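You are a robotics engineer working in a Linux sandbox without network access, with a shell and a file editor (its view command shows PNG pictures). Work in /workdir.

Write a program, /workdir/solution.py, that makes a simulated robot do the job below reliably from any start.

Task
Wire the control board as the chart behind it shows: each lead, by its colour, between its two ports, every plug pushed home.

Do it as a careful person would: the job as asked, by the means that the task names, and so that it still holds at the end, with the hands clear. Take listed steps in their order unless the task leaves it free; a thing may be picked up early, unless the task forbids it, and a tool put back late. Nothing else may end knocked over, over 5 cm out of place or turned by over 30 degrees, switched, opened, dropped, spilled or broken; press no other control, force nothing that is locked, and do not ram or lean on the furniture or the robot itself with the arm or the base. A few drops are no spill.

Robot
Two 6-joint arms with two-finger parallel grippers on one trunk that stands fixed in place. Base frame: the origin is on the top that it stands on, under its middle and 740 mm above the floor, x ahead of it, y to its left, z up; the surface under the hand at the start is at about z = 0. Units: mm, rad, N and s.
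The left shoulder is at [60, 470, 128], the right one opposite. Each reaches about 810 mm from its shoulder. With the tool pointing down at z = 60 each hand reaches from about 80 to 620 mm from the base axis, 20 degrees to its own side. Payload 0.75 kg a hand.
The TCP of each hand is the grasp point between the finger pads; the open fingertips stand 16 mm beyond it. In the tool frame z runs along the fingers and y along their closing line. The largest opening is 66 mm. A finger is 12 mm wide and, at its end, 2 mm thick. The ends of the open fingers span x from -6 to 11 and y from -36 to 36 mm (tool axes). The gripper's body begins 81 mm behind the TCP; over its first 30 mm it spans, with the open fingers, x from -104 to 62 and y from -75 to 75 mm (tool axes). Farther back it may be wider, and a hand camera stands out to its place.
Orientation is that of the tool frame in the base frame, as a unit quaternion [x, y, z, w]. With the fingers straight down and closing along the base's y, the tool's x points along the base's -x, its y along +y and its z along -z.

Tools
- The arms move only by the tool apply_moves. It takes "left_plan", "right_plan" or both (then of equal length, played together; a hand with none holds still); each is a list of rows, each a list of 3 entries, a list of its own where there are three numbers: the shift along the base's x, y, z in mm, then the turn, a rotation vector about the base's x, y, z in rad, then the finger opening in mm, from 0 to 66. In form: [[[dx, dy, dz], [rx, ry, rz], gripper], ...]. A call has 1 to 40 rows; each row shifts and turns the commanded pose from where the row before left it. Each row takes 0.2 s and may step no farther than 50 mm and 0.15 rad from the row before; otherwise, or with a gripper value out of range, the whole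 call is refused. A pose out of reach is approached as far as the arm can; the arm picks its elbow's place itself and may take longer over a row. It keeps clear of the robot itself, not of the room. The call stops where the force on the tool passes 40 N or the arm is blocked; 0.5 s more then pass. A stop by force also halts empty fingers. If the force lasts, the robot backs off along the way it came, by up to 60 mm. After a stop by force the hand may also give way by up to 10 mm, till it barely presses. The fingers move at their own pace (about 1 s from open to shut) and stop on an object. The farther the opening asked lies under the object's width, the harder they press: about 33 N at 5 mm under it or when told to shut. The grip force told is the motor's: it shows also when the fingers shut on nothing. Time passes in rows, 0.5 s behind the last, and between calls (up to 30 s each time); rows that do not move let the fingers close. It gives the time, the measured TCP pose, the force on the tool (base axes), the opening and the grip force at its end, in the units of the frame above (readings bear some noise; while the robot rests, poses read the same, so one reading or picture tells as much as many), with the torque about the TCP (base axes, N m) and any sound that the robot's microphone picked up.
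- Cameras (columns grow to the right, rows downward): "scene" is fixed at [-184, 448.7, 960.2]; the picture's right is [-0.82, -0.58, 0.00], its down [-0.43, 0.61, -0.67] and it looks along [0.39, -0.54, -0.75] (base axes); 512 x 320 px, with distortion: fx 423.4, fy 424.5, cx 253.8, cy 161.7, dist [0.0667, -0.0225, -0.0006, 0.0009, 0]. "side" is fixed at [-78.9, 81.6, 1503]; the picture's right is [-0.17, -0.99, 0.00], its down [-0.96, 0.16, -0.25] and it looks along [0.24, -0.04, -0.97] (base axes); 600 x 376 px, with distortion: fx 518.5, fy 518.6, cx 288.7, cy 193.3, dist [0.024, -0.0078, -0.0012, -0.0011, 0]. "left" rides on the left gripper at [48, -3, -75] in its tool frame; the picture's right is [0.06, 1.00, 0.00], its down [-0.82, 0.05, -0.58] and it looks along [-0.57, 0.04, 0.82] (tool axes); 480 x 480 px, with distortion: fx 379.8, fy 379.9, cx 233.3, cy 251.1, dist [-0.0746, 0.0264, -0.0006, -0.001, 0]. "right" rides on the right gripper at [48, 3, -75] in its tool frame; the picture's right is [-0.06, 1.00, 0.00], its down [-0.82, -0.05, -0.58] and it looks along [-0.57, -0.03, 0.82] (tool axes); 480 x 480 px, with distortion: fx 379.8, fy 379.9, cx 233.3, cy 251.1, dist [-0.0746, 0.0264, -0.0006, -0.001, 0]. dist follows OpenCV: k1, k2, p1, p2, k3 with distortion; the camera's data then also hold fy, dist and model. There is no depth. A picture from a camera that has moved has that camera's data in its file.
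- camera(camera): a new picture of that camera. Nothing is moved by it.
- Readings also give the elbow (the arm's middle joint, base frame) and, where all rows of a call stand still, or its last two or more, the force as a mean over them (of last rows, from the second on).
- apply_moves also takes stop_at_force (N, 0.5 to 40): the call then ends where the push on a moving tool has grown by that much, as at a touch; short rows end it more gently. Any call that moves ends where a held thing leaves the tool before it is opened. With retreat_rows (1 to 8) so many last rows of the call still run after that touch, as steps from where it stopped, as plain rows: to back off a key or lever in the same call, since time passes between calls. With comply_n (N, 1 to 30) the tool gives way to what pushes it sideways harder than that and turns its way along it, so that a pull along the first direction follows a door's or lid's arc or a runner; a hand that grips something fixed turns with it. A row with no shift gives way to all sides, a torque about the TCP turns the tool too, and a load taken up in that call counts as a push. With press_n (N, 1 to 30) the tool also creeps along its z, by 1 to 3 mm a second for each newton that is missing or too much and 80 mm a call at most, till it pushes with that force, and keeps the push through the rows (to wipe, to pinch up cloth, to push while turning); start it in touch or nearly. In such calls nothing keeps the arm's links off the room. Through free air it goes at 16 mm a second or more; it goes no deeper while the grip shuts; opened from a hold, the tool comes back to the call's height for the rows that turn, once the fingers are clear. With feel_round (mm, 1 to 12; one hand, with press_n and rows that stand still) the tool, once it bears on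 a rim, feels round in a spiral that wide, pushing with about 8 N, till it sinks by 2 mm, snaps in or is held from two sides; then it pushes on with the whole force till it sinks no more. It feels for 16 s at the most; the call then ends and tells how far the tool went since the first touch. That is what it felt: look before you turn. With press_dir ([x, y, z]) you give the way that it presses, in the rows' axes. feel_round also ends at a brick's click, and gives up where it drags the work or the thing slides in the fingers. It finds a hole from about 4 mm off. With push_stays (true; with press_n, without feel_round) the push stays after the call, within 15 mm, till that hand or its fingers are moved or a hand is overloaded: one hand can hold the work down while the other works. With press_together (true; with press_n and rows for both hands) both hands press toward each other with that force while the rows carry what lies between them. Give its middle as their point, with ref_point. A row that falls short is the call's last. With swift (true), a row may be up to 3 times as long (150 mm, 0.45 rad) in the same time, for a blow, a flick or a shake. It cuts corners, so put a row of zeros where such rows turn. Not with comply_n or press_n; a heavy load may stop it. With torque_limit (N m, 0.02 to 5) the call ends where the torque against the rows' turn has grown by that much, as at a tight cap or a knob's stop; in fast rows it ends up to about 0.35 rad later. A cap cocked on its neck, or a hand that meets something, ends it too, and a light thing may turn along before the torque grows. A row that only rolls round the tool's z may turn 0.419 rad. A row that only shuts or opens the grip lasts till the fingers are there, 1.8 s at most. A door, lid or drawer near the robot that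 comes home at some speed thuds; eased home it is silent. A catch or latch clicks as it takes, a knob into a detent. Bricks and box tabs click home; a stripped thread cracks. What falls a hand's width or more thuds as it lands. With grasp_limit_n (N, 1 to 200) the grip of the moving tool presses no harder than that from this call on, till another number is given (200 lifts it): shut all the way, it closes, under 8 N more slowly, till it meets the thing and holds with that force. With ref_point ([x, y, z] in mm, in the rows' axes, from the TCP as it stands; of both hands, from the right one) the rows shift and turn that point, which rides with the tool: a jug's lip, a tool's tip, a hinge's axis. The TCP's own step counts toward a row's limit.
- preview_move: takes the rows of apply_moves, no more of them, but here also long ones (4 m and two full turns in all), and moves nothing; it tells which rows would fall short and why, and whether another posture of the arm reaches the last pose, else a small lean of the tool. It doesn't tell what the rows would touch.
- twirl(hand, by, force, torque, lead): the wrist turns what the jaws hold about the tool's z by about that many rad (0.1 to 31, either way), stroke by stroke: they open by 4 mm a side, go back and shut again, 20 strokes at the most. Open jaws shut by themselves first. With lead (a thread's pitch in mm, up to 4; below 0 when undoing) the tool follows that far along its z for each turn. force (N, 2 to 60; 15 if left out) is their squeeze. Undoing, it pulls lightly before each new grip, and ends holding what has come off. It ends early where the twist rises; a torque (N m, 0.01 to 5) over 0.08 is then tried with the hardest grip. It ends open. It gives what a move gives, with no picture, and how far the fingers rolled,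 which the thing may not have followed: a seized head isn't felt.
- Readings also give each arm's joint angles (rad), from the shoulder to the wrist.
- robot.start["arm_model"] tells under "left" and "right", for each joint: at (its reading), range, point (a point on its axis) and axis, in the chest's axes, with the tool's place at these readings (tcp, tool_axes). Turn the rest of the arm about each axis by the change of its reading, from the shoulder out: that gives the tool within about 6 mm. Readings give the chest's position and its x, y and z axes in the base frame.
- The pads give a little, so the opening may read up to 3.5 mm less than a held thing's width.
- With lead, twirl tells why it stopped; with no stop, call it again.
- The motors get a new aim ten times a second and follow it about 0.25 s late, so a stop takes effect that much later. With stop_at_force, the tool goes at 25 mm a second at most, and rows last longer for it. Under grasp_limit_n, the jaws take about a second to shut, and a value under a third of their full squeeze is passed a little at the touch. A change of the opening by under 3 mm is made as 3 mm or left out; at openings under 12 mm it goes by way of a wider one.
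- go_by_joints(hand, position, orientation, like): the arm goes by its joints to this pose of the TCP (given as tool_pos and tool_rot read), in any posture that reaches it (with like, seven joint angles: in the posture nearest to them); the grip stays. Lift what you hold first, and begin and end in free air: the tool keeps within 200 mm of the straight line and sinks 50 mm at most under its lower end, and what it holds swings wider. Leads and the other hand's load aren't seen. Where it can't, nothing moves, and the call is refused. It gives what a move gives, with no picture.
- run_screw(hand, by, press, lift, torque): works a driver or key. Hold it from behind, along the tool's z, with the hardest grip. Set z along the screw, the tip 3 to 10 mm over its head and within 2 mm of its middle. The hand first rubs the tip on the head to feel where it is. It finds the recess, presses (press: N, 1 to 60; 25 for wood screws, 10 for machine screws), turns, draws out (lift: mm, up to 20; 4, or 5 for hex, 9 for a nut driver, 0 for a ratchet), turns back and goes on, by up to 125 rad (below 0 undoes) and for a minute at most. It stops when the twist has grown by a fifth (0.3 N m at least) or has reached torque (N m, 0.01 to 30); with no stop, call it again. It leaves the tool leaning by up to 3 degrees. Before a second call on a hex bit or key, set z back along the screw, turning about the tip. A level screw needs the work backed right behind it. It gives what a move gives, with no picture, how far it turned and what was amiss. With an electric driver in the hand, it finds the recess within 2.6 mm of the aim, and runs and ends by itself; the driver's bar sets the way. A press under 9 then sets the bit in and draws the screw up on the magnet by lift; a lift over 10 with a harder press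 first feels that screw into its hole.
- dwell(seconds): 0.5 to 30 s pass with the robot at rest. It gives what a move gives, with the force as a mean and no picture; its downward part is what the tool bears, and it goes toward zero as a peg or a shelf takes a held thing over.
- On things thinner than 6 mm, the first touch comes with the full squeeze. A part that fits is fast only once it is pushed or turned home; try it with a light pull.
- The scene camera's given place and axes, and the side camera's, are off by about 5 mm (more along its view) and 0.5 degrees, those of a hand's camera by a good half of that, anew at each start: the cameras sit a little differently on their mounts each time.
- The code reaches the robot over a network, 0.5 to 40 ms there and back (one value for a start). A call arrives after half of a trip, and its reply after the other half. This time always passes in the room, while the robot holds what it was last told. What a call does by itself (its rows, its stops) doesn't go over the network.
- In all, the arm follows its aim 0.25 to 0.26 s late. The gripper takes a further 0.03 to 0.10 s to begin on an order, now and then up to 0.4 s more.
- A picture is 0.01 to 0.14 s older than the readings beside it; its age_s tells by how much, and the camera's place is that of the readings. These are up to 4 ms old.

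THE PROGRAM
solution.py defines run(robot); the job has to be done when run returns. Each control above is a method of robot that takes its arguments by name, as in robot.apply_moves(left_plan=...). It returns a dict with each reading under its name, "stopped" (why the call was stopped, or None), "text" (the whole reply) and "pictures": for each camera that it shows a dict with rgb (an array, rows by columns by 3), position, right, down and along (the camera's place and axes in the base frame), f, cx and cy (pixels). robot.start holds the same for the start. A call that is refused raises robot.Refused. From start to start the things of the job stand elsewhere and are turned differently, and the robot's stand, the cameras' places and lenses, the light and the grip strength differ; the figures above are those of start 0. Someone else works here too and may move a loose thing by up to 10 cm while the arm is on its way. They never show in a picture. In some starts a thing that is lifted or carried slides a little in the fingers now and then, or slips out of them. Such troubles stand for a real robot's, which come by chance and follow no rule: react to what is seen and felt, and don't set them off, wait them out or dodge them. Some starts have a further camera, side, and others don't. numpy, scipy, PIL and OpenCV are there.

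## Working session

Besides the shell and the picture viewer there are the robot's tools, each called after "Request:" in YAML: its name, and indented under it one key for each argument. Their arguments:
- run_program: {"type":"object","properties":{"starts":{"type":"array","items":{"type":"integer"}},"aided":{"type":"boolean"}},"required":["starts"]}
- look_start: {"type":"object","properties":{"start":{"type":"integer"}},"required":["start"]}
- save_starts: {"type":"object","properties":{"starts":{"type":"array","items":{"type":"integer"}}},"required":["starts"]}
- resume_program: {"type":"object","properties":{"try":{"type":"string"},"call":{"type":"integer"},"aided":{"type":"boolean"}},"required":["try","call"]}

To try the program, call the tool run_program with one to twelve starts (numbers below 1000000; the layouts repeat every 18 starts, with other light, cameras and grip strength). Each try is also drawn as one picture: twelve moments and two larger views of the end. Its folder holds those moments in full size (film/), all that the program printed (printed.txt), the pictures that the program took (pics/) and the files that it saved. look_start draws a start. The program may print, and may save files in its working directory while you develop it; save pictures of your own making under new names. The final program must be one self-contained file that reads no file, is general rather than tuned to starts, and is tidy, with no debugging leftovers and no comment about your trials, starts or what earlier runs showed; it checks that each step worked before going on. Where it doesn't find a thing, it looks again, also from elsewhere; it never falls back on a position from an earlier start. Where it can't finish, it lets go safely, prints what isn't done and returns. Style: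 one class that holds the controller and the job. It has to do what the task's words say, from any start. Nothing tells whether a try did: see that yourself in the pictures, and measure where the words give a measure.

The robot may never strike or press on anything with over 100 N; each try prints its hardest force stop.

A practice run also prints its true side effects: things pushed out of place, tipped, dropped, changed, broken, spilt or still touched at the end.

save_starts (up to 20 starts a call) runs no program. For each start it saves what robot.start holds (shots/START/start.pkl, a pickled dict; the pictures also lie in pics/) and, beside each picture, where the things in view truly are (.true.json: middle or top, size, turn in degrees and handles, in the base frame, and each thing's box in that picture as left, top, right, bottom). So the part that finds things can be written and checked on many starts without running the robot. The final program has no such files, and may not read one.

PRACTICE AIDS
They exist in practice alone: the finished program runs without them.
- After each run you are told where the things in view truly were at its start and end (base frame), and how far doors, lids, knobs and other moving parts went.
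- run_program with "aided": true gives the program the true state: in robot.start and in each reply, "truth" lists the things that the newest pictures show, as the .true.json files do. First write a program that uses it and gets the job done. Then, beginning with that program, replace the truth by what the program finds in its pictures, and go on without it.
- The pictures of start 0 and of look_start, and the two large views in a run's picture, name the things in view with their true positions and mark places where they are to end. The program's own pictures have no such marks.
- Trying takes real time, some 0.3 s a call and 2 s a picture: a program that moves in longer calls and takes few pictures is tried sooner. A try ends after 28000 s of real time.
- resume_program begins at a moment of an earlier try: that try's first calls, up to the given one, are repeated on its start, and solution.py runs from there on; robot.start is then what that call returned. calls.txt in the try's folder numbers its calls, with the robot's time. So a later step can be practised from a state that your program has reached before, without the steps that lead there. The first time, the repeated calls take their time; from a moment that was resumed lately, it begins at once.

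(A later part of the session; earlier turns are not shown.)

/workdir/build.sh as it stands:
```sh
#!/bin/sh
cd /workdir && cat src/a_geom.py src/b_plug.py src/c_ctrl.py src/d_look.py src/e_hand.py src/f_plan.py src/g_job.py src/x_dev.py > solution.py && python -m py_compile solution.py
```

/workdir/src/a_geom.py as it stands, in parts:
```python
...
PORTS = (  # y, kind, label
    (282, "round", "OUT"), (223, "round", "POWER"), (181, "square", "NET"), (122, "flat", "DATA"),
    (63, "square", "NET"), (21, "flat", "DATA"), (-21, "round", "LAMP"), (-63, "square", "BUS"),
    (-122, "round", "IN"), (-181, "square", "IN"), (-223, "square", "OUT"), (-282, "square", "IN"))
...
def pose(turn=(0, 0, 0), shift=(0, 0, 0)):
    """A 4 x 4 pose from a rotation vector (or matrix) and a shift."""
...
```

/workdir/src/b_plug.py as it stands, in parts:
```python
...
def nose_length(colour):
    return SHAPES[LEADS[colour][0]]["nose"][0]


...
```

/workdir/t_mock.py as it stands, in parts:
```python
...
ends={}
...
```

```bash
cd /workdir && cat src/e_hand.py src/f_plan.py
```

```text
    # ------------------------------------------------------------------------ seeing a plug from close by

    def see_lying(self, view, colour, plug, doubt):
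        """A lying plug's pose from a close picture, or None; doubt is how far it may be from where it was."""
        height = girth(colour)[1]
        expected = inverse(view["eye"]) @ plug
        steps = np.linspace(-1, 1, 11)
        guess, _ = search_plug(view, expected, colour, grid([0], [0], steps[1::2] * 2 * doubt * DEG),
                               grid(np.linspace(-2, 2, 21) * doubt, steps * doubt * 0.6, [0]))
        loose, share = fit_plug(view, guess, colour, spread(3, 3, 4, 8, 6, 4), guess)
        seen = view["eye"] @ loose
        middle, eye = body_middle(seen), view["eye"][:3, 3]
        say('   lying', round(share, 2), np.r_[middle[2] - height / 2, np.degrees(np.arcsin(seen[2, :2]))], (inverse(plug) @ seen)[:2, 3]); note(plug=loose, col=colour, stage='lying')  #D
        if abs(middle[2] - height / 2) < 2.5 and abs(seen[2, 0]) < 0.08:
            middle = eye + (middle - eye) * (eye[2] - height / 2) / (eye[2] - middle[2])
            level = inverse(view["eye"]) @ flat(*middle, heading(seen)) @ pose(shift=-MIDDLE)
            seen = view["eye"] @ fit_plug(view, level, colour, spread(3, 3, 0.3, 0.3, 0.3, 4), level)[0]
        return seen if share > 0.45 else None

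    def see_held(self, view, colour, held):
        """The held plug's pose in the hand's frame, or None where the picture doesn't show it there."""
        mount = self.mount[view["hand"]]
        expected = inverse(mount) @ held
        guess, _ = search_plug(view, expected, colour, grid([0], np.arange(-16, 17, 2) * DEG, [0]),
                               grid([-1, 0, 1], [0], [-0.5, 0, 0.5]))
        seen, share = fit_plug(view, expected, colour, about_pads(spread(1, 0.3, 0.4, 0.7, 5, 0.7)), guess)
        if share < 0.75:
            guess, _ = search_plug(view, expected, colour, grid([0], np.arange(-36, 37, 4) * DEG, [0]),
                                   grid(np.arange(-10, 10.1, 0.8), [0], np.arange(-7, 4.1, 1.2)))
            slipped, more = fit_plug(view, guess, colour, spread(3, 0.3, 2, 0.7, 5, 0.7), guess)
            if more > share + 0.1:
                seen, share = slipped, more
        say('   held', round(share, 2), degs(offset(inverse(expected) @ seen))); note(plug=seen, col=colour, stage='held')  #D
        return mount @ seen if share > 0.4 else None

    def see_plugged(self, hand, port):
        """How far the plug in a port stands out from being home, or None where there is no such plug."""
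        colour = self.plugged[port]
        for aside in (0, 20, -20):
            self.grip[hand] = 30
            self.travel(hand, raised(self.socket(port) @ flat(0, 0, 0, aside * DEG) @ usual_grip(colour), 45), 0, 1)
            view = self.snap(hand)
            if not self.register(view) and not self.register(view, coarse=True):
                continue
            expected = inverse(view["eye"]) @ self.socket(port)
            guess, _ = search_plug(view, expected, colour, np.zeros((1, 3)), grid(np.arange(-11, 2, 0.7), *[(-1, 0, 1)] * 2))
            seen, share = fit_plug(view, expected, colour, spread(6, 0.5, 0.3, 1, 1.5, 1.5), guess)
            say('   plugged', port, round(share, 2), degs(offset(inverse(expected) @ seen))); note(plug=seen, col=colour, stage='plugged')  #D
            if share > 0.55:
                return -(inverse(expected) @ seen)[0, 3]
        return None

    # ------------------------------------------------------------------------ taking and putting down

    def hover(self, hand, target):
        """Enters a picture from a little above a grip into the map."""
        self.grip[hand] = 40
        if not self.travel(hand, raised(target, 50), rest=2):
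            return None
        view = self.snap(hand)
        self.forget()
        self.chart_bench(view, 1.2)
        return view

    def settle(self, hand, target, tries):
        """Goes to a pose nearby and corrects what friction leaves; False if the hand comes down on something."""
        for _ in range(tries):
            moved = self.go(hand, target, pace=10, rest=1)
            miss = gap(target, self.hand_pose(hand))[:3]
            if not moved or (miss[2] > 2 and self.reply[hand + "_force"][2] > 8):
                say('   blocked', miss, self.reply[hand + '_force'])  #D
                return False
            if np.linalg.norm(miss) < 0.8:
                break
        return True

    def let_go(self, hand):
        """Takes the load off the fingers, opens them and rises."""
        if self.grip[hand] == 0:
            self.follow(hand, [self.q[hand]])
            self.set_grip(hand, 26)
        self.go(hand, raised(self.hand_pose(hand), 45))

    def pick(self, hand, colour, plug):
        """Takes a lying plug by its sides and lifts it; gives its pose in the hand's frame, or None."""
        (width, height), grip = girth(colour), usual_grip(colour)
        self.grip[hand] = width + 9
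        for over, tries in ((18, 1), (7, 1), (0, 3)):
            if not self.settle(hand, raised(flat(*plug[:2, 3], height / 2, heading(plug)) @ grip, over), tries):
                return None
            if over != 7:
                seen = self.see_lying(self.snap(hand), colour, plug, 2.5)
                plug = plug if seen is None else seen
        shift = offset(grip @ inverse(self.hand_pose(hand)) @ plug) * [1, 0, 1, 0, 1, 0]
        opening = self.set_grip(hand, 0)
        say('   gripped', opening, degs(shift))  #D
        if not width - 2.7 < opening < width + 1:
            return None
        self.go(hand, raised(self.hand_pose(hand), 30), rest=1)
        return self.see_held(self.snap(hand), colour, inverse(grip) @ nudge(shift))

    def put_back(self, hand, stations):
        """Carries what the hand still holds back along the stations, and lets go of it at the first."""
        if self.holds(hand):
            nearest = np.argmin([np.linalg.norm(gap(self.hand_pose(hand), station)[:3]) for station in stations])
            self.go(hand, *stations[nearest::-1])
        self.let_go(hand)

    # ------------------------------------------------------------------------ plugging in

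    def socket(self, port, out=0.0, up=0.0):
        """The pose of a plug that is home in a port, or so far before and above that."""
        return self.board() @ pose(shift=(-out, PORTS[port][0], PORT_Z + up))

    def nose_place(self, hand, nose, port):
        """Where a point of the hand is from a port's mouth, in the board's axes, and how the joints shift it."""
        T, J = forward(self.arm[hand], self.q[hand])
        mouth = inverse(self.socket(port))
        return apply(mouth @ self.hand_pose(hand), nose), mouth[:3, :3] @ (J[:3] + np.cross(J[3:].T, T[:3, :3] @ nose).T)

    def creep(self, hand, nose, port, place):
        """A short, fine move of the nose; the wrist's joints, which move in jerks, stay as they are."""
        at, J = self.nose_place(hand, nose, port)
        self.follow(hand, [self.q[hand] + np.r_[np.linalg.solve(J[:, :3], place - at), 0, 0, 0]], rest=1)
        return self.nose_place(hand, nose, port)[0] - place

    def push(self, hand, nose, port, length, place):
        """Pushes the nose along the port's axis with a growing force, till it snaps home or proves to be on the face.

        Gives how deep it went.
        """
        unloaded, lag = self.aim[hand] - self.slack[hand] - self.q[hand], self.slack[hand][:3]
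        wrist, lift, snaps = self.aim[hand][3:], 0.0, self.snaps
        at, J = self.nose_place(hand, nose, port)
        for force in range(0, 29, 4):
            lift += 0.5 * (place[2] - at[2]) * (force > 0)
            way = np.clip(length + 0.7 - at[0], 0.5, 2.5), (place[1] - at[1]) * (at[0] < -0.8), place[2] - at[2] + lift
            aim = np.r_[self.q[hand][:3] + unloaded[:3] + lag + np.linalg.solve(J[:, :3], way), wrist]
            aim += J[0] / 1000 * force / STIFFNESS
            free = self.send(hand, [(self.aim[hand] + aim) / 2, aim, aim])
            at, J = self.nose_place(hand, nose, port)
            say('   push', force, at, self.reply[hand + '_force'])  #D
            if not free:
                break
            self.slack[hand] = aim - self.q[hand] - unloaded
            if self.snaps > snaps or (force >= 8 and at[0] < min(force / 4 - 1.2, 3)) or at[0] > length + 3:
                break
        return length if self.snaps > snaps else at[0]

    def insert(self, hand, colour, held, port):
        """Brings the held plug into a port; False if it sits badly in the fingers or finds no way in."""
        length = nose_length(colour)
        for aside, up in ((0, 0), (0, 0), (0, 0.9), (0, -0.9), (1, 0), (-1, 0), (0, 1.8), (0, -1.8)):
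            if not self.go(hand, self.socket(port, length + 35, 5) @ inverse(held), pace=15, rest=1) and not self.holds(hand):
                return False
            view = self.snap(hand)
            marks = self.register(view) or self.register(view, coarse=True)
            held = self.see_held(view, colour, held)
            if held is None or not sits_well(held, colour):
                return False
            if not marks or not all(self.go(hand, self.socket(port, length + out) @ inverse(held), pace=10, rest=rest)
                                    for out, rest in ((20, 0), (11, 1))):
                continue
            marks = self.register(self.snap(hand))
            nose, place = apply(held, (length, 0, 0)), np.array([-1.5, aside, up])
            for _ in range(2):
                miss = self.creep(hand, nose, port, place)
                say('   crept', marks, miss)  #D
                if np.abs(miss[1:]).max() < 1.2:
                    break
            if self.push(hand, nose, port, length, place) > 3:
                return True
            self.go(hand, self.socket(port, length + 8) @ inverse(held), pace=12)
        return False

    def secure(self, hand, port):
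        """Looks whether the plug in a port is home, and else takes it anew and pushes it on."""
        colour = self.plugged[port]
        grip = grip_on(girth(colour), ALONG + 2)
        for tries_left in (3, 2, 1, 0):
            out = self.see_plugged(hand, port)
            if out is None:
                del self.plugged[port]
            if out is None or out < 0.8 or not tries_left:
                return out is not None and out < 0.8
            self.grip[hand] = girth(colour)[0] + 9
            if all(self.settle(hand, raised(self.socket(port, out) @ grip, over), 2) for over in (18, 0)):
                nose = apply(inverse(self.hand_pose(hand)) @ self.socket(port, out), (nose_length(colour), 0, 0))
                self.set_grip(hand, 0)
                self.push(hand, nose, port, nose_length(colour), np.zeros(3))
            self.let_go(hand)

    # ------------------------------------------------------------------------ planning

    def free_ports(self, colour):
        return [port for port in self.chart[colour] if port not in self.plugged]

    def take_stock(self):
        """Reads the leads and their loose plugs off the map."""
        self.likes = {colour: self.lead_map(colour) for colour in LEADS}
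        self.likes["white"] *= ~widened(self.likes["blue"] > 0.5, 2.5)
        for colour, ports in self.chart.items():
            homes = [self.socket(port)[:3, 3] for port in ports if port in self.plugged]
            spots = spot_plugs(self.likes[colour], LEADS[colour][0]) if len(homes) < 2 else []
            self.loose[colour] = [plug for _, plug in spots
                                  if all(np.linalg.norm(body_middle(plug) - home) > 50 for home in homes)][:2 - len(homes)]

    def loops(self):
        """The cells of the map that the wired leads hang over or enclose."""
        cells = np.zeros(self.bench.shape, np.float32)
        for colour, ports in self.chart.items():
            if not self.free_ports(colour):
                left, right = (PORTS[port][0] for port in ports)
                radius, depth = max((left - right) / 2 + 10, 48), 168 - 0.37 * (left - right)
                ends = map_pixels(apply(self.board(), [(x, (left + right) / 2, 0) for x in (0, radius - depth)]))
                cv2.line(cells, *np.int32(ends).tolist(), 1.0, int(2 * radius))
        return cells

    def other_leads(self, colour):
        """The cells of the map that are taken by all but this lead."""
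        cells = np.max([like for each, like in self.likes.items() if each != colour], 0) > 0.45
        cells &= ~widened(self.likes[colour] > 0.5, 1.5)
        for each, plugs in self.loose.items():
            for plug in plugs:
                nose = apply(plug, (nose_length(each) / 2, 0, 0))
                cells = cells & ~around(nose, 10) if each == colour else cells | around(nose, 6)
        return cells

    def room(self, colour):
        """How far each cell of the map is from all that is in the way of this lead."""
        cells = self.other_leads(colour) | (self.loops() > 0.5) | ~(self.bench & self.strip(450, 520))
        for point in self.shunned[colour]:
            cells |= around(point, 6)
        return room_from(cells)

    def urgency(self, colour):
        """Lowest for the lead to go on with: one half wired, else one that lies on top and near the board."""
        if not self.loose[colour]:
            return 1000 * (len(self.free_ports(colour)) - 1) + 100 * self.tries[colour]
        cable = np.array([T[:3, 3] for plug in self.loose[colour] for T in [plug] + follow_cable(self.likes[colour], plug)])
        hidden = read_map(self.likes[colour], cable) < 0.4
        covered = np.sum(hidden & (read_map(self.other_leads(colour).astype(np.float32), cable) > 0.5))
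        distance = -np.mean(apply(inverse(self.board()), cable)[:, 0])
        return (distance + 100 * min(covered, 3) if len(self.free_ports(colour)) == 2 else -300) + 100 * self.tries[colour]

    def clear_of_board(self, target, width):
        """Whether fingers that open round a thing of this width stay off the modules."""
        flare = apply(inverse(self.board()) @ target, grid((-16, 20), np.array([-1, 1]) * (width / 2 + 29.5), [-32]))
        return bool(np.all((flare[:, 0] < -1) | (np.abs(flare[:, 1]) > BOARD_END)))

    def can_turn(self, hand, start, end, turn):
        """Whether the arm reaches two poses, and its wrist can turn from one to the other by about so much."""
        first = self.reaches(hand, start)
        last = None if first is None else self.reaches(hand, end)
        if last is None:
            return False
        return abs((last[5] - last[0] - first[5] + first[0]) * (1 if hand == "left" else -1) - turn) < np.pi

    def turn_home(self, plug, other, port, taken=None):
        """The turn that points a plug at its port without winding up the cable; taken is the other plug's port."""
        way = wrap(bearing(other[:3, 3], plug[:3, 3]) - self.state[3])
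        if taken is not None:
            way = wrap(way - np.pi) + (np.pi if port < taken else -np.pi)
        return -way - wrap(heading(plug) - self.state[3] - way)

    def carriers(self, colour, plug, port, turn):
        """The hands that can take a lying plug and bring it to a port."""
        grip = usual_grip(colour)
        if not self.clear_of_board(plug @ grip, girth(colour)[0]):
            return []
        return [hand for hand in HANDS if self.can_turn(hand, plug @ grip, self.socket(port) @ grip, turn)]

    def awkwardness(self, colour, plug, port, taken, room):
        """What speaks against leaving a lead's second plug in a place."""
        turn = self.turn_home(plug, self.socket(taken), port, taken)
        tight = 35 - read_map(room, apply(plug, [(0, 0, 0), MIDDLE, (-BODY, 0, 0)])).min()
        return 2 * max(tight, 0) + 12 * abs(turn) + 45 * (not self.carriers(colour, plug, port, turn))

    def other_end(self, colour, plug):
        """The pose of a lead's other plug, and its port if it is plugged in."""
        for port in self.chart[colour]:
            if port in self.plugged:
                return self.socket(port), port
        others = [other for other in self.loose[colour] if other is not plug]
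        return others[0] if others else bent(plug, 0, CABLE + BODY), None

    def wirings(self, colour, room):
        """Ways to bring a loose plug to a port: cost, hand, plug, port, its stations, and where the other plug will lie."""
        loops, grip, free = self.loops(), usual_grip(colour), self.free_ports(colour)
        for plug, port in itertools.product(self.loose[colour], free):
            other, taken = self.other_end(colour, plug)
            turn = self.turn_home(plug, other, port, taken)
            hands = self.carriers(colour, plug, port, turn)
            if not hands or not fingers_fit(room, plug @ pose(shift=(5 - ALONG, 0, 0)), girth(colour)[0]):
                continue
            start = flat(*plug[:2, 3], CARRY, heading(plug))
            end = self.socket(port, nose_length(colour) + 35, CARRY - PORT_Z)[:3, 3]
            aside = apply(inverse(self.board()), plug[:3, 3])[1]
            tugs = [apply(self.board(), (x, np.clip(aside + y, -340, 340), CARRY))
                    for x in (-200, -290) for y in (-150, -75, 0, 75, 150)] if taken is None else []
            for stops in [[]] + [[tug] for tug in tugs if read_map(self.bench.astype(np.float32), tug)[0]]:
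                stations = [start] + [T for stop in stops for T in glide(start, stop, 0)]
                stations += glide(stations[-1], end, turn)
                points = np.array([start[:3, 3], *stops, end])
                cost, tail = 0.04 * np.linalg.norm(np.diff(points, axis=0), axis=1).sum(), other
                if taken is None:
                    dragged = trail([*points, self.socket(port, 40)[:3, 3]], body_middle(other), loops)
                    if dragged is None:
                        continue
                    root = self.socket(port, 50)[:3, 3]
                    way = self.state[3] + np.pi + np.clip(wrap(bearing(root, dragged[0]) - self.state[3] - np.pi), -1.55, 1.55)
                    length = max(np.linalg.norm((dragged[0] - root)[:2]), TRAIL[0])
                    tail = flat(*root[:2], plug[2, 3], way) @ pose(shift=(length, 0, 0) - MIDDLE)
                    crossed = np.sin(bearing(other[:3, 3], plug[:3, 3]) - self.state[3]) * (1 if port == free[1] else -1)
                    cost += 60 * dragged[1] + 120 * max(crossed, 0)
                    cost += self.awkwardness(colour, tail, sum(free) - port, port, room)
                for hand in hands:
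                    stretch = np.linalg.norm(self.arm[hand]["point"][0][:2] - points[[0, -1], :2], axis=1) @ (0.02, 0.05)
                    yield cost + stretch, hand, plug, port, stations, tail

    def shifts(self, colour, room):
        """Ways to lay a loose plug in a better place, by its body or its cable: cost, hand, the place to hold,
        the size of that, the grip, the stations of that place, and where the plug will lie."""
        for plug in self.loose[colour]:
            other, taken = self.other_end(colour, plug)
            holds = [(BODY / 2, plug @ pose(shift=MIDDLE), girth(colour))]
            holds += [(BODY + STEP * (k + 1), T, (THICK, THICK))
                      for k, T in enumerate(follow_cable(self.likes[colour], plug)) if 4 <= k < 40 and k % 2]
            holds = [(back, T, size) for back, T, size in holds
                     if fingers_fit(room, T, size[0]) and read_map(self.likes[colour], T[:3, 3])[0] > 0.4][:8]
            for bend in np.arange(-100, 101, 20) * DEG:
                goal = bent(other, bend, CABLE + BODY - 10)
                goal = flat(*goal[:2, 3], plug[2, 3], heading(goal))
                if np.linalg.norm(gap(plug, goal) * [1, 1, 1, 70, 70, 70]) < 45 or not self.may_lie(goal):
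                    continue
                cost = 0.05 * np.linalg.norm(goal[:3, 3] - plug[:3, 3])
                if taken is None:
                    cost += 2 * max(35 - read_map(room, body_middle(goal))[0], 0)
                    cost += 70 * (not any(self.carriers(colour, goal, port, self.turn_home(goal, other, port))
                                          for port in self.free_ports(colour)))
                else:
                    cost += self.awkwardness(colour, goal, self.free_ports(colour)[0], taken, room)
                for (back, hold, size), hand, flip, tilt in itertools.product(holds, HANDS, (0, np.pi), (0, 20, -20)):
                    place = bent(other, bend, CABLE + BODY - 10 - back)
                    start = raised(hold, 42)
                    stations = [start] + glide(start, np.r_[place[:2, 3], start[2, 3]], wrap(heading(place) - heading(hold)))
                    grip = flat(0, 0, 0, flip) @ grip_on(size, 5, LEAN, tilt * DEG)
                    yield cost + 0.4 * back + abs(tilt) + flip, hand, hold, size, grip, stations, goal

    def may_lie(self, plug):
        """Whether a place is on the open bench before the board."""
        x, y, _ = apply(inverse(self.board()), plug[:3, 3])
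        return x < -50 and abs(y) < BOARD_END + 40 and plug[0, 3] > 70 and read_map(self.bench.astype(np.float32), plug[:3, 3])[0] > 0

    def feasible(self, hand, poses):
        """Whether the arm can go through all these poses."""
        q = self.reaches(hand, poses[0])
        return q is not None and self.route(hand, poses[1:], poses[0], q, 60) is not None
```

```bash
cd /workdir && cat src/g_job.py src/x_dev.py t_mock.py; sed -n 340,427p src/a_geom.py; head -12 src/b_plug.py
```

```text
    # ------------------------------------------------------------------------ the job

    def wire(self, colour, hand, plug, port, stations, tail):
        """Takes a plug, carries it to its port and pushes it home."""
        grip, width = usual_grip(colour), girth(colour)[0]
        view = self.hover(hand, plug @ grip)
        self.take_stock()
        near = [T for T in self.loose[colour] if np.linalg.norm(body_middle(T) - body_middle(plug)) < 25]
        if view is not None and not near:
            say('  not there')  #D
            return
        if view is not None and np.cos(heading(near[0]) - heading(plug)) > 0.8:
            plug = near[0]
        seen = None if view is None else self.see_lying(view, colour, plug, 5)
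        if seen is None or not fingers_fit(self.room(colour), seen @ pose(shift=(5 - ALONG, 0, 0)), width - 2):
            say('  not takeable', seen is None)  #D
            self.shunned[colour].append(body_middle(plug))
            return
        held = self.pick(hand, colour, seen)
        if held is None or not sits_well(held, colour):
            self.shunned[colour].append(body_middle(seen))
            self.put_back(hand, [raised(seen @ grip, 2)])
            return
        self.shunned[colour].clear()
        self.erase(colour)
        stations = [T @ grip for T in [raised(seen, 2)] + stations]
        if self.go(hand, *stations[1:]) and self.insert(hand, colour, held, port):
            self.let_go(hand)
            self.plugged[port] = colour
            if self.secure(hand, port):
                self.whereabouts[colour], self.tries[colour] = around(body_middle(tail), 80), 0
        else:
            self.put_back(hand, stations)

    def shift(self, colour, hand, hold, size, grip, stations, goal):
        """Takes a lead by a plug or by its cable, and lays that end down elsewhere."""
        view = self.hover(hand, hold @ grip)
        across = np.arange(-size[0] / 2 - 8, size[0] / 2 + 8.1, 0.5)
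        profile = read_map(self.lead_map(colour), apply(hold, grid((-4, 0, 4), across, [0]))).reshape(3, -1).mean(0)
        self.shunned[colour].append(hold[:3, 3])
        if view is None or profile.sum() < size[0]:
            say('  no cable', profile.sum())  #D
            return
        target = hold @ pose(shift=(0, profile @ across / profile.sum(), 0)) @ grip
        self.grip[hand] = size[0] + 9
        if all(self.settle(hand, raised(target, over), tries) for over, tries in ((18, 1), (7, 1), (0, 3))):
            opening = self.set_grip(hand, 0)
            say('  pinched', opening)  #D
            if 1.5 < opening < size[0] + 2:
                self.shunned[colour].clear()
                self.erase(colour)
                stations = [T @ grip for T in stations + [raised(stations[-1], -39)]]
                if self.go(hand, *stations, pace=18):
                    self.whereabouts[colour] |= around(goal[:3, 3], 80)
                else:
                    self.put_back(hand, [raised(target, 3)] + stations[:-1])
                    return
        self.let_go(hand)

    def look_for(self, colour):
        """Looks where a lead should be, and ever farther round that, till all its loose plugs are found."""
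        near = self.whereabouts.get(colour, self.likes[colour] > 0.5)
        for wanted in (widened(near, 20), widened(near, 130), self.strip(400, 520)):
            self.survey(wanted)
            self.take_stock()
            if len(self.loose[colour]) == len(self.free_ports(colour)):
                break

    def advance(self, colour):
        """One step on with a lead: a plug into its port if that can be done, else into a better place."""
        self.look_for(colour)
        self.tries[colour] += 1
        self.whereabouts[colour] = widened(self.likes[colour] > 0.5, 40)
        room, grip = self.room(colour), usual_grip(colour)
        say('LEAD', colour, [degs(offset(inverse(self.board()) @ T))[[0, 1, 5]] for T in self.loose[colour]], 't', self.reply['t']); dump(self)  #D
        for cost, hand, plug, port, stations, tail in sorted(self.wirings(colour, room), key=lambda way: way[0]):
            if self.feasible(hand, [T @ grip for T in [plug] + stations + [self.socket(port, 40), self.socket(port)]]):
                say(' WIRE', round(cost), hand, port, apply(inverse(self.board()), [T[:3, 3] for T in [plug] + stations[4:-4] + [tail]])[:, :2].ravel())  #D
                return self.wire(colour, hand, plug, port, stations, tail)
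        for cost, hand, hold, size, grip, stations, goal in sorted(self.shifts(colour, room), key=lambda way: way[0]):
            turn = wrap(heading(stations[-1]) - heading(hold))
            if (self.clear_of_board(hold @ grip, size[0]) and self.can_turn(hand, hold @ grip, stations[-1] @ grip, turn)
                    and self.feasible(hand, [T @ grip for T in [hold] + stations + [raised(stations[-1], -39)]])):
                say(' SHIFT', round(cost), hand, size, apply(inverse(self.board()), [hold[:3, 3], stations[-1][:3, 3], goal[:3, 3]])[:, :2].ravel())  #D
                return self.shift(colour, hand, hold, size, grip, stations, goal)
        say(' NO WAY')  #D
        self.shunned[colour].clear()
        return None

    def wire_all(self):
        while True:
            open_leads = [colour for colour in self.chart if self.free_ports(colour) and self.tries[colour] < 8]
            if not open_leads:
                return
            self.take_stock()
            say('ORDER', {c: round(self.urgency(c)) for c in open_leads})  #D
            self.advance(min(open_leads, key=self.urgency))

    def check_all(self):
        """Looks at each plug once more and pushes home what has come loose; True if all are home."""
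        good = 0
        for port in sorted(self.plugged):
            target = self.socket(port) @ usual_grip(self.plugged[port])
            hands = [hand for hand in HANDS if self.reaches(hand, target) is not None]
            good += bool(hands) and self.secure(self.busy if self.busy in hands else hands[0], port)
        return good == 2 * len(self.chart)

    def prepare(self):
        """Finds the board, calibrates the arms and reads the chart; gives what went wrong, if anything."""
        for hand in HANDS:
            self.park(hand)
        first = self.find_board()
        if first is None:
            return "the board wasn't found"
        for hand in (first, HANDS[first == "left"]):
            if not self.calibrate(hand) and not self.calibrate(hand):
                return f"the {hand} hand's camera couldn't make out the board"
        self.lay_out_bench()
        self.chart = {"red": (0, 1), "blue": (2, 4), "white": (3, 5), "orange": (6, 8), "yellow": (7, 9), "green": (10, 11)}
        return None

    def run(self):
        trouble = self.prepare()
        if trouble is None:
            self.survey(self.strip(330, 420))
            for _ in range(3):
                self.wire_all()
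                if self.check_all():
                    break
            else:
                trouble = "not wired: " + ", ".join(colour for colour in self.chart if self.free_ports(colour))
        for hand in (self.busy, HANDS[self.busy == "left"]):
            self.let_go(hand)
            self.park(hand)
        print("All leads are wired." if trouble is None else "Not done: " + trouble)


import pickle as _pickle, time as _time
np.set_printoptions(suppress=True, linewidth=220, precision=1)
_out = open('out.txt', 'w', buffering=1)
class Tap:
    """development only: records every call"""
    def __init__(self, robot):
        self._r = robot; self.start = robot.start; self.Refused = robot.Refused; self.log = [('start', {}, self.slim(robot.start))]; self.truth = robot.start.get('truth'); Tap.me = self
    def slim(self, r):
        r = dict(r); r['pictures'] = {c: dict(p, rgb=cv2.imencode('.png', p['rgb'])[1]) for c, p in r.get('pictures', {}).items()}; return r
    def __getattr__(self, name):
        def call(**kw):
            r = getattr(self._r, name)(**kw); self.log.append((name, kw, self.slim(r)))
            if r.get('truth'): self.truth = r['truth']
            t = [l for l in r['text'].split('\n') if not l.startswith(('left_', 'right_', 'chest', 't:', 'left joints allow', 'right joints allow', 'stops so far', 'hardest', 'taken', 'picture'))]
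            t = ' '.join(t)
            for a, b in (('the commanded pose is now the measured one', ''), ('(the readings are from after the stop)', ''), ('tool went since the first touch', 'went'), ('it sank and bears again, or is held from two sides', 'sank'), ('hand out of reach, approached as far as the arm can', 'OOR'), ('the force on the tool passed its limit', 'FORCE'), ('stopped in row', 'row')): t = t.replace(a, b)
            if t and name != 'camera': say('      !!', t[:160])
            return r
        return call
    def save(self): _pickle.dump(self.log, open('log.pkl', 'wb'))
def say(*a): print(f'[{len(Tap.me.log)-1}]', *a, file=_out)
def degs(z): return np.r_[z[:3], np.degrees(z[3:])]
def note(**kw): Tap.me.log[-1][2].setdefault('note', {}).update(kw)
def tplug(name, near):
    c = [t for t in Tap.me.truth or [] if t['name'] == name + ' plug']
    if not c: return np.eye(4), 0
    t = min(c, key=lambda t: np.hypot(*(np.array(t['centre'][:2]) - near[:2])))
    return flat(*t['centre'], (t['yaw'] + 90) * DEG) @ pose(shift=(t['size'][2] / 2 - SHAPES[LEADS[name][0]]['nose'][0], 0, 0)), t['tilt']
_snap = Wiring.snap
def _snap2(self, h):
    v = _snap(self, h); note(eye=v['eye'], mount=self.mount[h], board=self.board(), state=self.state.copy(), aim=self.aim[h].copy()); return v
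Wiring.snap = _snap2
MAPS = []
def dump(w):
    MAPS.append(dict(i=len(Tap.me.log) - 1, tone=np.int8(np.clip(w.tone * 40, -127, 127)), seen=np.isfinite(w.slant), state=w.state.copy(), plugged=dict(w.plugged), shunned={k: list(v) for k, v in w.shunned.items()}))
def run(robot):
    import gzip, traceback
    tap = Tap(robot)
    try:
        w = Wiring(tap); w.run(); say('END t', w.reply['t'], 'snaps', w.snaps, sorted(w.plugged))
        w.forget(); w.survey(w.strip(130, 280)); dump(w)
        for h in HANDS: w.park(h)
    except Exception as e:
        say('CRASH', traceback.format_exc()); print('crash', repr(e)[:100])
    tap.save()
    with gzip.open('maps.pkl.gz', 'wb', 1) as f: _pickle.dump(MAPS, f)
"""runs solution.py against a kinematic mock with stubbed vision"""
import sys,os,pickle,numpy as np,cv2,json,time
os.makedirs('/tmp/mock',exist_ok=True); k=int(sys.argv[1]); flaky=float(sys.argv[2]) if len(sys.argv)>2 else 0
os.makedirs(f'/tmp/mock/{k}',exist_ok=True); os.chdir(f'/tmp/mock/{k}')
S={}; exec(open('/workdir/solution.py').read(),S); globals().update({a:b for a,b in S.items() if not a.startswith('__')})
rng=np.random.default_rng(k)
st=pickle.load(open(f'/workdir/shots/{k}/start.pkl','rb')); m=pickle.load(open(f'/workdir/runs/{"006" if k<12 else "009"}_start{k}/map.pkl','rb')); B=flat(*m['state'][:4])
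ends={}
T0=[t for c in ('scene','side','left','right') if os.path.exists(f'/workdir/shots/{k}/pics/000_{c}.true.json') for t in (lambda j: j if isinstance(j,list) else j['things'])(json.load(open(f'/workdir/shots/{k}/pics/000_{c}.true.json')))]
for c in LEADS:
    P=[]
    for t in T0:
        if t['name']==c+' plug':
            T=flat(*t['centre'][:2],girth(c)[1]/2,(t['yaw']+90)*DEG)@pose(shift=(t['size'][2]/2-nose_length(c),0,0))
            if all(np.linalg.norm(T[:3,3]-o[:3,3])>20 for o in P): P.append(T)
    if len(P)<2: P=[T for _,T in spot_plugs((likeness(m['tone'].astype(np.float32),c)*(apply(inverse(B),CELLS)[...,0]<-6)).astype(np.float32),LEADS[c][0])][:2]
    if len(P)<2: P=[B@flat(-250,100,6,1.57),B@flat(-250,-183,6,-1.57)]
    ends[c]=P
def curve(c):
    a,b=ends[c]; p0,p3=apply(a,(-BODY,0,0)),apply(b,(-BODY,0,0)); t=np.linspace(0,1,60)[:,None]
    for h in range(30,200,4):
        p1,p2=p0-a[:3,0]*h,p3-b[:3,0]*h; C=(1-t)**3*p0+3*t*(1-t)**2*p1+3*t*t*(1-t)*p2+t**3*p3
        if np.linalg.norm(np.diff(C,axis=0),axis=1).sum()>CABLE-8: break
    return C
def paint():
    tone=np.zeros((len(MAP_X),len(MAP_Y),3),np.float32)
    for c in ('blue','yellow','red','green','orange','white'):
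        col=(LEADS[c][1][0],0,LEADS[c][1][1]); cv2.polylines(tone,[np.int32(map_pixels(curve(c)))],False,col,4); w=girth(c)[0]/2-.5
        for T in ends[c]: cv2.fillConvexPoly(tone,np.int32(np.round(map_pixels(apply(T,[(0,w,0),(0,-w,0),(-BODY,-w,0),(-BODY,w,0)])))),col)
    return tone
class Mock:
    Refused=RuntimeError
    def __init__(s): s.start=st; s.r=dict(st,pictures={}); s.held=None; s.home=set()
    def apply_moves(s,**kw):
        w=s.w; s.r.update(stopped=None,text='',heard=None)
        for h in HANDS:
            if h+'_plan' not in kw: continue
            rows=kw[h+'_plan']; assert 1<=len(rows)<=40 and all(np.linalg.norm(r[0])<=50 and np.linalg.norm(r[1])<=.15 for r in rows); s.r['t']+=.5+.2*len(rows)
            q=np.zeros(7); q[w.arm[h]['real']]=w.aim[h]; s.r[h+'_joint angles']=q.tolist(); H=w.modelled(h,w.aim[h]); g=rows[-1][2]
            if g==0 and s.held is None and s.r[h+'_gripper_width']>0:
                tip=apply(H,(6,0,14)); s.r[h+'_gripper_width']=0
                for c in ends:
                    for i,T in enumerate(ends[c]):
                        if np.linalg.norm(body_middle(T)-tip)<10: s.held=(c,i,inverse(H)@T); s.r[h+'_gripper_width']=girth(c)[0]-1
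                if s.held is None:
                    for c in ends:
                        d=np.linalg.norm(curve(c)-tip,axis=1)
                        if d.min()<9: i=int(d.argmin()>30); s.held=(c,i,inverse(H)@ends[c][i]); s.r[h+'_gripper_width']=4
            elif g>0:
                s.r[h+'_gripper_width']=g; s.drop()
            if s.held:
                c,i,G=s.held; old=ends[c][i]; T=ends[c][i]=H@G
                if (c,1-i) not in s.home:
                    o=body_middle(ends[c][1-i]); o2=trail([apply(old,(-35,0,0)),apply(T,(-35,0,0))],o,np.zeros((560,1440),np.float32))[0]
                    if np.linalg.norm((o2-o)[:2])>1: ends[c][1-i]=flat(*o2[:2],o[2],bearing(apply(T,(-60,0,0)),o2))@pose(shift=-MIDDLE)
                b=apply(inverse(B),T[:3,3])
                if b[0]>-1 and b[2]<30 and (c,i) not in s.home: s.home.add((c,i)); s.r['heard']='snap'; ends[c][i]=B@pose(shift=(0,b[1],24)); s.held=None
                elif rng.random()<flaky and b[2]>30: s.drop(); s.r[h+'_gripper_width']=0; s.r['stopped']='slipped'
        return dict(s.r)
    def drop(s):
        if s.held:
            c,i,_=s.held; T=ends[c][i]; ends[c][i]=flat(*T[:2,3],girth(c)[1]/2,heading(T))
        s.held=None
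    def camera(s,camera):
        p=dict(st['pictures'][camera]); p['rgb']=np.zeros_like(p['rgb'])+np.uint8(WOOD); return dict(pictures={camera:p},text='')
R=Mock(); init=Wiring.__init__
def init2(self,r): init(self,r); R.w=self
Wiring.__init__=init2
def fb(self): self.state[:4]=m['state'][:4]; self.located=True; return 'right'
Wiring.find_board=fb; Wiring.register=lambda *a,**k:10; Wiring.learn_mount=lambda *a:True; Wiring.stiction=lambda *a:np.zeros(6)
if hasattr(Wiring,'read_chart'): Wiring.read_chart=lambda s:{"red": (0, 1), "blue": (2, 4), "white": (3, 5), "orange": (6, 8), "yellow": (7, 9), "green": (10, 11)}
def cb(self,view,steepest=.95):
    _,shown,slant=overhead(view,MAP_X,MAP_Y,6.); b=shown&(slant<steepest)&(slant<self.slant); self.tone[b],self.slant[b]=paint()[b],slant[b]
Wiring.chart_bench=cb
def near(view,T,c): return inverse(view['eye'])@min(ends[c],key=lambda E:np.linalg.norm(E[:3,3]-(view['eye']@T)[:3,3]))
S['search_plug']=lambda v,T,c,a,b:(T,1)
S['fit_plug']=lambda v,T,c,p,g:(near(v,T,c),float(np.linalg.norm(near(v,T,c)[:3,3]-T[:3,3])<14))
Tap.slim=lambda s,r:dict(r,pictures={})
t=time.time(); S['run'](R); print(k,'home',len(R.home),'t',round(R.r['t']),'cpu',round(time.time()-t))

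    def face(corners, colour):
        corners = apply(T, corners)
        if corners[:, 2].min() > 15:
            pixels = project(view, corners) / shrink + border
            cv2.fillConvexPoly(image, np.int32(pixels * 8), [int(v) for v in colour] + [255], 8, 3)

    for y in range(-340, 340, 20):
        face([(-25, y, 0), (DEPTH + 40, y, 0), (DEPTH + 40, y + 20, 0), (-25, y + 20, 0)], WOOD)
    for y in np.arange(-BOARD_END, BOARD_END, 26):
        face([(-LIP, y, FEET), (DEPTH + LIP, y, PLATE), (DEPTH + LIP, y + 26, PLATE), (-LIP, y + 26, FEET)], BLACK)
    eye = inverse(T)[:3, 3]
    for y, width, colour, _, _ in sorted(MODULES, key=lambda module: -abs(module[0] - eye[1])):
        a, b, colour = y - width / 2, y + width / 2, np.array(colour)
        for end in (a, b):
            face([(0, end, PLATE), (DEPTH, end, PLATE), (DEPTH, end, TOP), (0, end, TOP)], colour * 0.5)
        face([(0, a, PLATE), (0, b, PLATE), (0, b, TOP), (0, a, TOP)], colour * 0.85)
        face([(0, a, TOP), (0, b, TOP), (DEPTH, b, TOP), (DEPTH, a, TOP)], colour)
    return image.astype(np.float32)


def correlate(image, shown, pattern, covered):
    """Normalised correlation of a masked pattern over a masked image, and the overlap's area."""
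    def slide(a, b):
        return cv2.matchTemplate(np.ascontiguousarray(a, np.float32), np.ascontiguousarray(b, np.float32), cv2.TM_CCORR)

    area = slide(shown, covered) + 1
    both = first = second = 0
    for k in range(3):
        a, b = image[..., k] * shown, pattern[..., k] * covered
        sum_a, sum_b = slide(a, covered), slide(shown, b)
        both = both + slide(a, b) - sum_a * sum_b / area
        first = first + slide(a * image[..., k], covered) - sum_a ** 2 / area
        second = second + slide(shown, b * pattern[..., k]) - sum_b ** 2 / area
    return both / np.sqrt(np.maximum(first * second, 1.0)), area


def match_board(view, T, border):
    """Rolls and swings the camera till the drawing of the board fits the picture; also gives the score."""
    shrink = 4
    picture = cv2.resize(view["root"], None, fx=1 / shrink, fy=1 / shrink, interpolation=cv2.INTER_AREA)
    free = cv2.resize(view["free"], None, fx=1 / shrink, fy=1 / shrink, interpolation=cv2.INTER_AREA) > 0.99
    best = (-1.0, T)
    for roll in np.arange(-8, 9, 2) * DEG:
        rolled = pose((0, 0, roll)) @ T
        sketch = sketch_board(view, rolled, shrink, border)
        score, area = correlate(np.sqrt(sketch[..., :3]), sketch[..., 3] / 255, picture, free)
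        score *= area > 1200
        row, column = np.unravel_index(score.argmax(), score.shape)
        if score[row, column] > best[0]:
            swing = np.array([row - border, border - column, 0]) * shrink / view["f"]
            best = (score[row, column], pose(swing) @ rolled)
    return best


def overhead(view, xs, ys, z):
    """Pixels of a level grid, whether the picture shows them, and how far the eye is off each point's plumb line."""
    points = np.stack([*np.meshgrid(xs, ys, indexing="ij"), np.full((len(xs), len(ys)), z)], -1)
    seen = apply(inverse(view["eye"]), points)
    pixels = project(view, seen)
    shown = (sample(view["free"], pixels) > 0.99) & (seen[..., 2] > 30)
    return pixels, shown, np.linalg.norm(points[..., :2] - view["eye"][:2, 3], axis=-1) / (view["eye"][2, 3] - z)


def spot_board(view):
    """The likeliest places and yaws of the board, from its modules' colours."""
    cell, reach = 5.0, 70
    xs, ys = (view["eye"][k, 3] + cell * np.arange(-150, 151) for k in (0, 1))
    pixels, shown, slant = overhead(view, xs, ys, TOP)
    picture, shown = sample(cv2.blur(view["root"], (5, 5)), pixels), shown & (slant < 1.1)
    u, v = np.meshgrid(*[cell * np.arange(-reach, reach + 1)] * 2, indexing="ij")
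    found, places = [], []
    for yaw in np.arange(-28, 29, 4) * DEG:
        x, y = u * np.cos(yaw) + v * np.sin(yaw), v * np.cos(yaw) - u * np.sin(yaw)
        pattern = np.zeros((*x.shape, 3)) + WOOD
        for middle, width, colour, _, _ in MODULES:
            pattern[(np.abs(y - middle) < width / 2 + 3) & (x > -20) & (x < DEPTH)] = colour
        covered = (x > -45) & (x < DEPTH + 20) & (np.abs(y) < BOARD_END + 20)
        score, area = correlate(picture, shown, np.sqrt(pattern), covered)
        score *= np.minimum(area / 1100, 1)
        for _ in range(2):
            i, j = np.unravel_index(score.argmax(), score.shape)
            found.append((score[i, j], xs[i + reach], ys[j + reach], 0.0, yaw))
            score[max(i - 12, 0):i + 12, max(j - 12, 0):j + 12] = 0
    for score, *place in sorted(found, reverse=True):
        if score > 0.4 and all(np.hypot(place[0] - other[0], place[1] - other[1]) > 60 for other in places):
            places.append(np.array(place))
    return places[:3]


# ---------------------------------------------------------------------------- leads and plugs

# Each lead's kind of plug, and its hue against the wood (logarithms of red and of blue over green).
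LEADS = {"red": ("round", (0.95, 0.15)), "orange": ("round", (0.45, -0.75)), "white": ("flat", (-0.16, 0.36)),
         "blue": ("square", (-0.65, 0.95)), "yellow": ("square", (0.0, -1.2)), "green": ("square", (-1.0, -0.25))}
# A plug's frame lies in its body's front face, x toward the nose. Sizes are along, across, up.
BODY, BOOT, MIDDLE = 29.1, 10.5, np.array([-14.5, 0.0, 0.0])
SHAPES = {"square": {"body": (BODY, 16.0, 13.0), "nose": (11.0, 11.7, 8.0)},
          "flat": {"body": (BODY, 16.0, 12.0), "nose": (7.4, 12.0, 4.5)},
          "round": {"body": (BODY, 13.0, 13.0), "nose": (8.0, 5.5, 5.5)}}
```

```bash
cd /workdir && head -70 /tmp/mock/0/out.txt | cut -c1-150
```

```text
[48] ORDER {'red': 94, 'blue': 245, 'white': 46, 'orange': 80, 'yellow': 176, 'green': 116}
[50] LEAD white [array([-56.1, 261.3,  89.7]), array([-32.9, -29.9, -84.3])] t 85.19999999999999
[50]  WIRE 100 right 3 [-56.1 261.3 -54.  -68.2]
[52]    lying 1.0 [ 0.  0. -0.] [0.5 1.4]
[54]    lying 1.0 [0. 0. 0.] [0. 0.]
[57]    lying 1.0 [0. 0. 0.] [0. 0.]
[58]    gripped 15.0 [ 0. -0.  0.  0.  0.  0.]
[60]    held 1.0 [-0. -0. -0.  0. -0.  0.]
[63]    held 1.0 [-0. -0.  0. -0. -0.  0.]
[67]    crept 10 [ 0.  -0.1 -0. ]
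[68]    push 0 [ 1. -0. -0.] [0.1, -0.1, -0.5]
[69]    push 4 [ 9.9 -3.5  2.3] [0.1, -0.1, -0.5]
[74]    plugged 3 0.0 [ -0.   -3.3 -18.1  -0.   -0.   -0. ]
[76]    plugged 3 0.0 [ -0.   -3.3 -18.1   0.   -0.   -0. ]
[78]    plugged 3 0.0 [ -0.   -3.3 -18.1   0.   -0.   -0. ]
[78] ORDER {'red': 94, 'blue': 245, 'white': 1100, 'orange': 80, 'yellow': 176, 'green': 116}
[82] LEAD orange [array([ -81.3, -346.2,  -90.3]), array([-75.7, -52.7,  83.7])] t 118.30000000000001
[82]  WIRE 53 right 6 [ -75.7  -52.7  -78.9 -275.5]
[84]    lying 1.0 [ 0.  0. -0.] [-2.6  1.6]
[86]    lying 1.0 [0. 0. 0.] [0. 0.]
[89]    lying 1.0 [0. 0. 0.] [0. 0.]
[90]    gripped 12.0 [ 0. -0.  0.  0. -0.  0.]
[92]    held 1.0 [-0. -0. -0.  0. -0.  0.]
[95]    held 1.0 [-0.  0.  0. -0.  0. -0.]
[99]    crept 10 [ 0.  -0.1 -0. ]
[100]    push 0 [ 1. -0. -0.] [0.1, -0.1, -0.5]
[101]    push 4 [ 7.5 -1.6  2.3] [0.1, -0.1, -0.5]
[106]    plugged 6 0.0 [  0.   -1.5 -17.6  -0.   -0.   -0. ]
[108]    plugged 6 0.0 [  0.   -1.5 -17.6   0.    0.   -0. ]
[110]    plugged 6 0.0 [  0.   -1.5 -17.6   0.    0.   -0. ]
[110] ORDER {'red': 94, 'blue': 245, 'white': 146, 'orange': 1100, 'yellow': 176, 'green': 116}
[112] LEAD red [array([-96.9, 294.9,  89.7]), array([-90.2,   5.8, -90.3])] t 149.3
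[112]  WIRE 71 right 1 [ -90.2    5.8 -200.   155.8  -54.   414.1]
[114]    lying 1.0 [ 0.  0. -0.] [1.9 0.6]
[116]    lying 1.0 [0. 0. 0.] [0. 0.]
[119]    lying 1.0 [0. 0. 0.] [0. 0.]
[120]    gripped 12.0 [-0.  0.  0. -0. -0. -0.]
[122]    held 1.0 [-0.  0. -0. -0. -0. -0.]
[125]    held 1.0 [ 0. -0.  0. -0.  0.  0.]
[129]    crept 10 [-0.  -0.1  0. ]
[130]    push 0 [ 1. -0.  0.] [0.1, -0.1, -0.5]
[131]    push 4 [12.4 -5.   2.2] [0.1, -0.1, -0.5]
[135]    plugged 1 0.0 [  0.   -4.8 -17.6  -0.   -0.   -0. ]
[137]    plugged 1 0.0 [ -0.   -4.8 -17.6   0.   -0.   -0. ]
[139]    plugged 1 0.0 [  0.   -4.8 -17.6  -0.   -0.   -0. ]
[139] ORDER {'red': 1100, 'blue': 245, 'white': 154, 'orange': 133, 'yellow': 176, 'green': 116}
[141] LEAD green [array([-114.4, -364.1,  -90.3]), array([-118.1,  -75. ,   89.7])] t 191.99999999999997
[141]  WIRE 49 right 11 [-114.4 -364.1 -123.5 -107.3]
[143]    lying 1.0 [0. 0. 0.] [2.  1.5]
[145]    lying 1.0 [0. 0. 0.] [ 0. -0.]
[148]    lying 1.0 [0. 0. 0.] [0. 0.]
[149]    gripped 15.0 [ 0. -0.  0. -0. -0. -0.]
[151]    held 1.0 [-0. -0. -0. -0.  0. -0.]
[154]    held 1.0 [-0. -0.  0. -0.  0.  0.]
[158]    crept 10 [-0.   0.  -0.1]
[159]    push 0 [ 1.  0. -0.] [0.1, -0.1, -0.5]
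[160]    push 4 [6.5 0.  2.7] [0.1, -0.1, -0.5]
[161]    push 8 [13.8  0.   3.5] [0.1, -0.1, -0.5]
[166]    plugged 11 0.0 [ -0.    0.  -17.6  -0.   -0.   -0. ]
[168]    plugged 11 0.0 [ -0.    0.  -17.6  -0.    0.   -0. ]
[170]    plugged 11 0.0 [ -0.    0.  -17.6   0.   -0.   -0. ]
[170] ORDER {'red': 1100, 'blue': 245, 'white': 154, 'orange': 174, 'yellow': 176, 'green': 1100}
[175] LEAD white [array([-21.5, -67.7, -78.3]), array([ -6.2, 118.5,  -0.3])] t 236.29999999999995
[175]  WIRE 127 right 3 [ -6.2 118.5 -54.  -71.8]
[178]    lying 1.0 [0. 0. 0.] [6.2 0.3]
[178]   not takeable False
[178] ORDER {'red': 193, 'blue': 245, 'white': 254, 'orange': 261, 'yellow': 176, 'green': 218}
[182] LEAD yellow [array([-173.1,   43.3,   89.7]), array([-178.4, -247.8,  -90.3])] t 252.29999999999995
[182]  WIRE 53 right 9 [-178.4 -247.8 -182.1    7. ]
[184]    lying 1.0 [0. 0. 0.] [ 1.4 -0.3]
```

```bash
cd /workdir && python - <<'E'
s=open('t_mock.py').read()
s=s.replace("if b[0]>-1 and b[2]<30 and (c,i) not in s.home: s.home.add((c,i)); s.r['heard']='snap'; ends[c][i]=B@pose(shift=(0,b[1],24)); s.held=None",
"if b[0]>3-nose_length(c) and 18<b[2]<30 and (c,i) not in s.home: s.home.add((c,i)); s.r['heard']='snap'; ends[c][i]=B@pose(shift=(0,min((p[0] for p in PORTS),key=lambda y:abs(y-b[1])),24)); s.held=None")
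open('t_mock.py','w').write(s)
E
./build.sh; (python t_mock.py 0 & python t_mock.py 9; wait); grep -hE "WIRE|SHIFT|NO WAY|not |END|CRASH" /tmp/mock/9/out.txt | cut -c1-120 | head -40
```

```text
Not done: not wired: red, blue, white, orange, yellow, green
0 home 11 t 1361 cpu 226
Not done: not wired: red, blue, white, orange, yellow, green
9 home 11 t 1377 cpu 228
[56]  WIRE 110 left 3 [-43.2 314.7 -54.  -68.1]
[89]  WIRE 88 right 8 [ -86.8 -344.8  -94.5   62.2]
[121]  WIRE 53 right 10 [-123.6  -89.8  -54.  -414. ]
[154]  WIRE 73 left 3 [ -3.9 122.  -54.  -72.2]
[156]   not takeable False
[158]  WIRE 51 left 0 [-138.   297.9 -120.6   41.9]
[191]  WIRE 122 right 8 [  -3.7 -122.   -55.2   68.7]
[193]   not takeable False
[197]  WIRE 47 right 10 [  -3.8 -223.   -54.1 -418. ]
[199]   not takeable False
[203]  WIRE 62 right 9 [-186.5 -321.2 -202.1  -67.9]
[236]  WIRE 54 left 1 [-113.4   36.3  -54.   416.7]
[269]  WIRE 60 left 2 [-214.3  262.1 -234.8   12.6]
[303]  WIRE 65 right 9 [  -6.2 -181.  -199.4  -35.5]
[305]   not takeable False
[311]  SHIFT 37 left (5.0, 5.0) [-56.9 120.  -79.2 143.  -96.1 193.3]
[330]  WIRE 128 left 4 [-217.1   -0.5 -200.   149.5  -54.1  258.4]
[363]  SHIFT 29 right (5.0, 5.0) [ -56.8 -225.1 -117.8 -227.5 -162.3 -198.7]
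[378]  SHIFT 26 left (5.0, 5.0) [ -64.1   12.8 -160.5   -8.  -154.9   44.4]
[393]  WIRE 47 left 1 [ -3.8 221.5 -57.3 412.4]
[395]   not takeable False
[400]  WIRE 64 right 7 [-196.3  -33.1  -54.  -255.3]
[434]  WIRE 118 left 3 [-87.8 201.2 -54.  -69.1]
[468]  WIRE 104 left 2 [ -6.4 181.  -54.   -9.9]
[470]   not takeable False
[472]  WIRE 114 left 0 [ -7.3 280.5 -54.   91.9]
[474]   not takeable False
[479]  WIRE 49 right 10 [-156.  -184.1  -54.  -414.4]
[516]  WIRE 60 right 8 [  -3.7 -122.  -172.1   42.8]
[518]   not takeable False
[524]  SHIFT 41 left (5.0, 5.0) [ -37.     9.4 -172.7   47.  -209.6  -20.2]
[540]  WIRE 49 right 9 [  -6.2 -181.   -54.     9.9]
[542]   not takeable False
[545]  WIRE 125 left 4 [ -6.4  63.  -54.  253.8]
[547]   not takeable False
[552]  WIRE 47 right 10 [  -3.8 -225.   -54.1 -418. ]
[554]   not takeable False
[556]  WIRE 126 right 7 [  -6.2  -63.   -54.  -253.9]
[558]   not takeable False
[561]  SHIFT 31 left (5.0, 5.0) [ -56.8  223.  -162.   163.7 -155.5  111.4]
```

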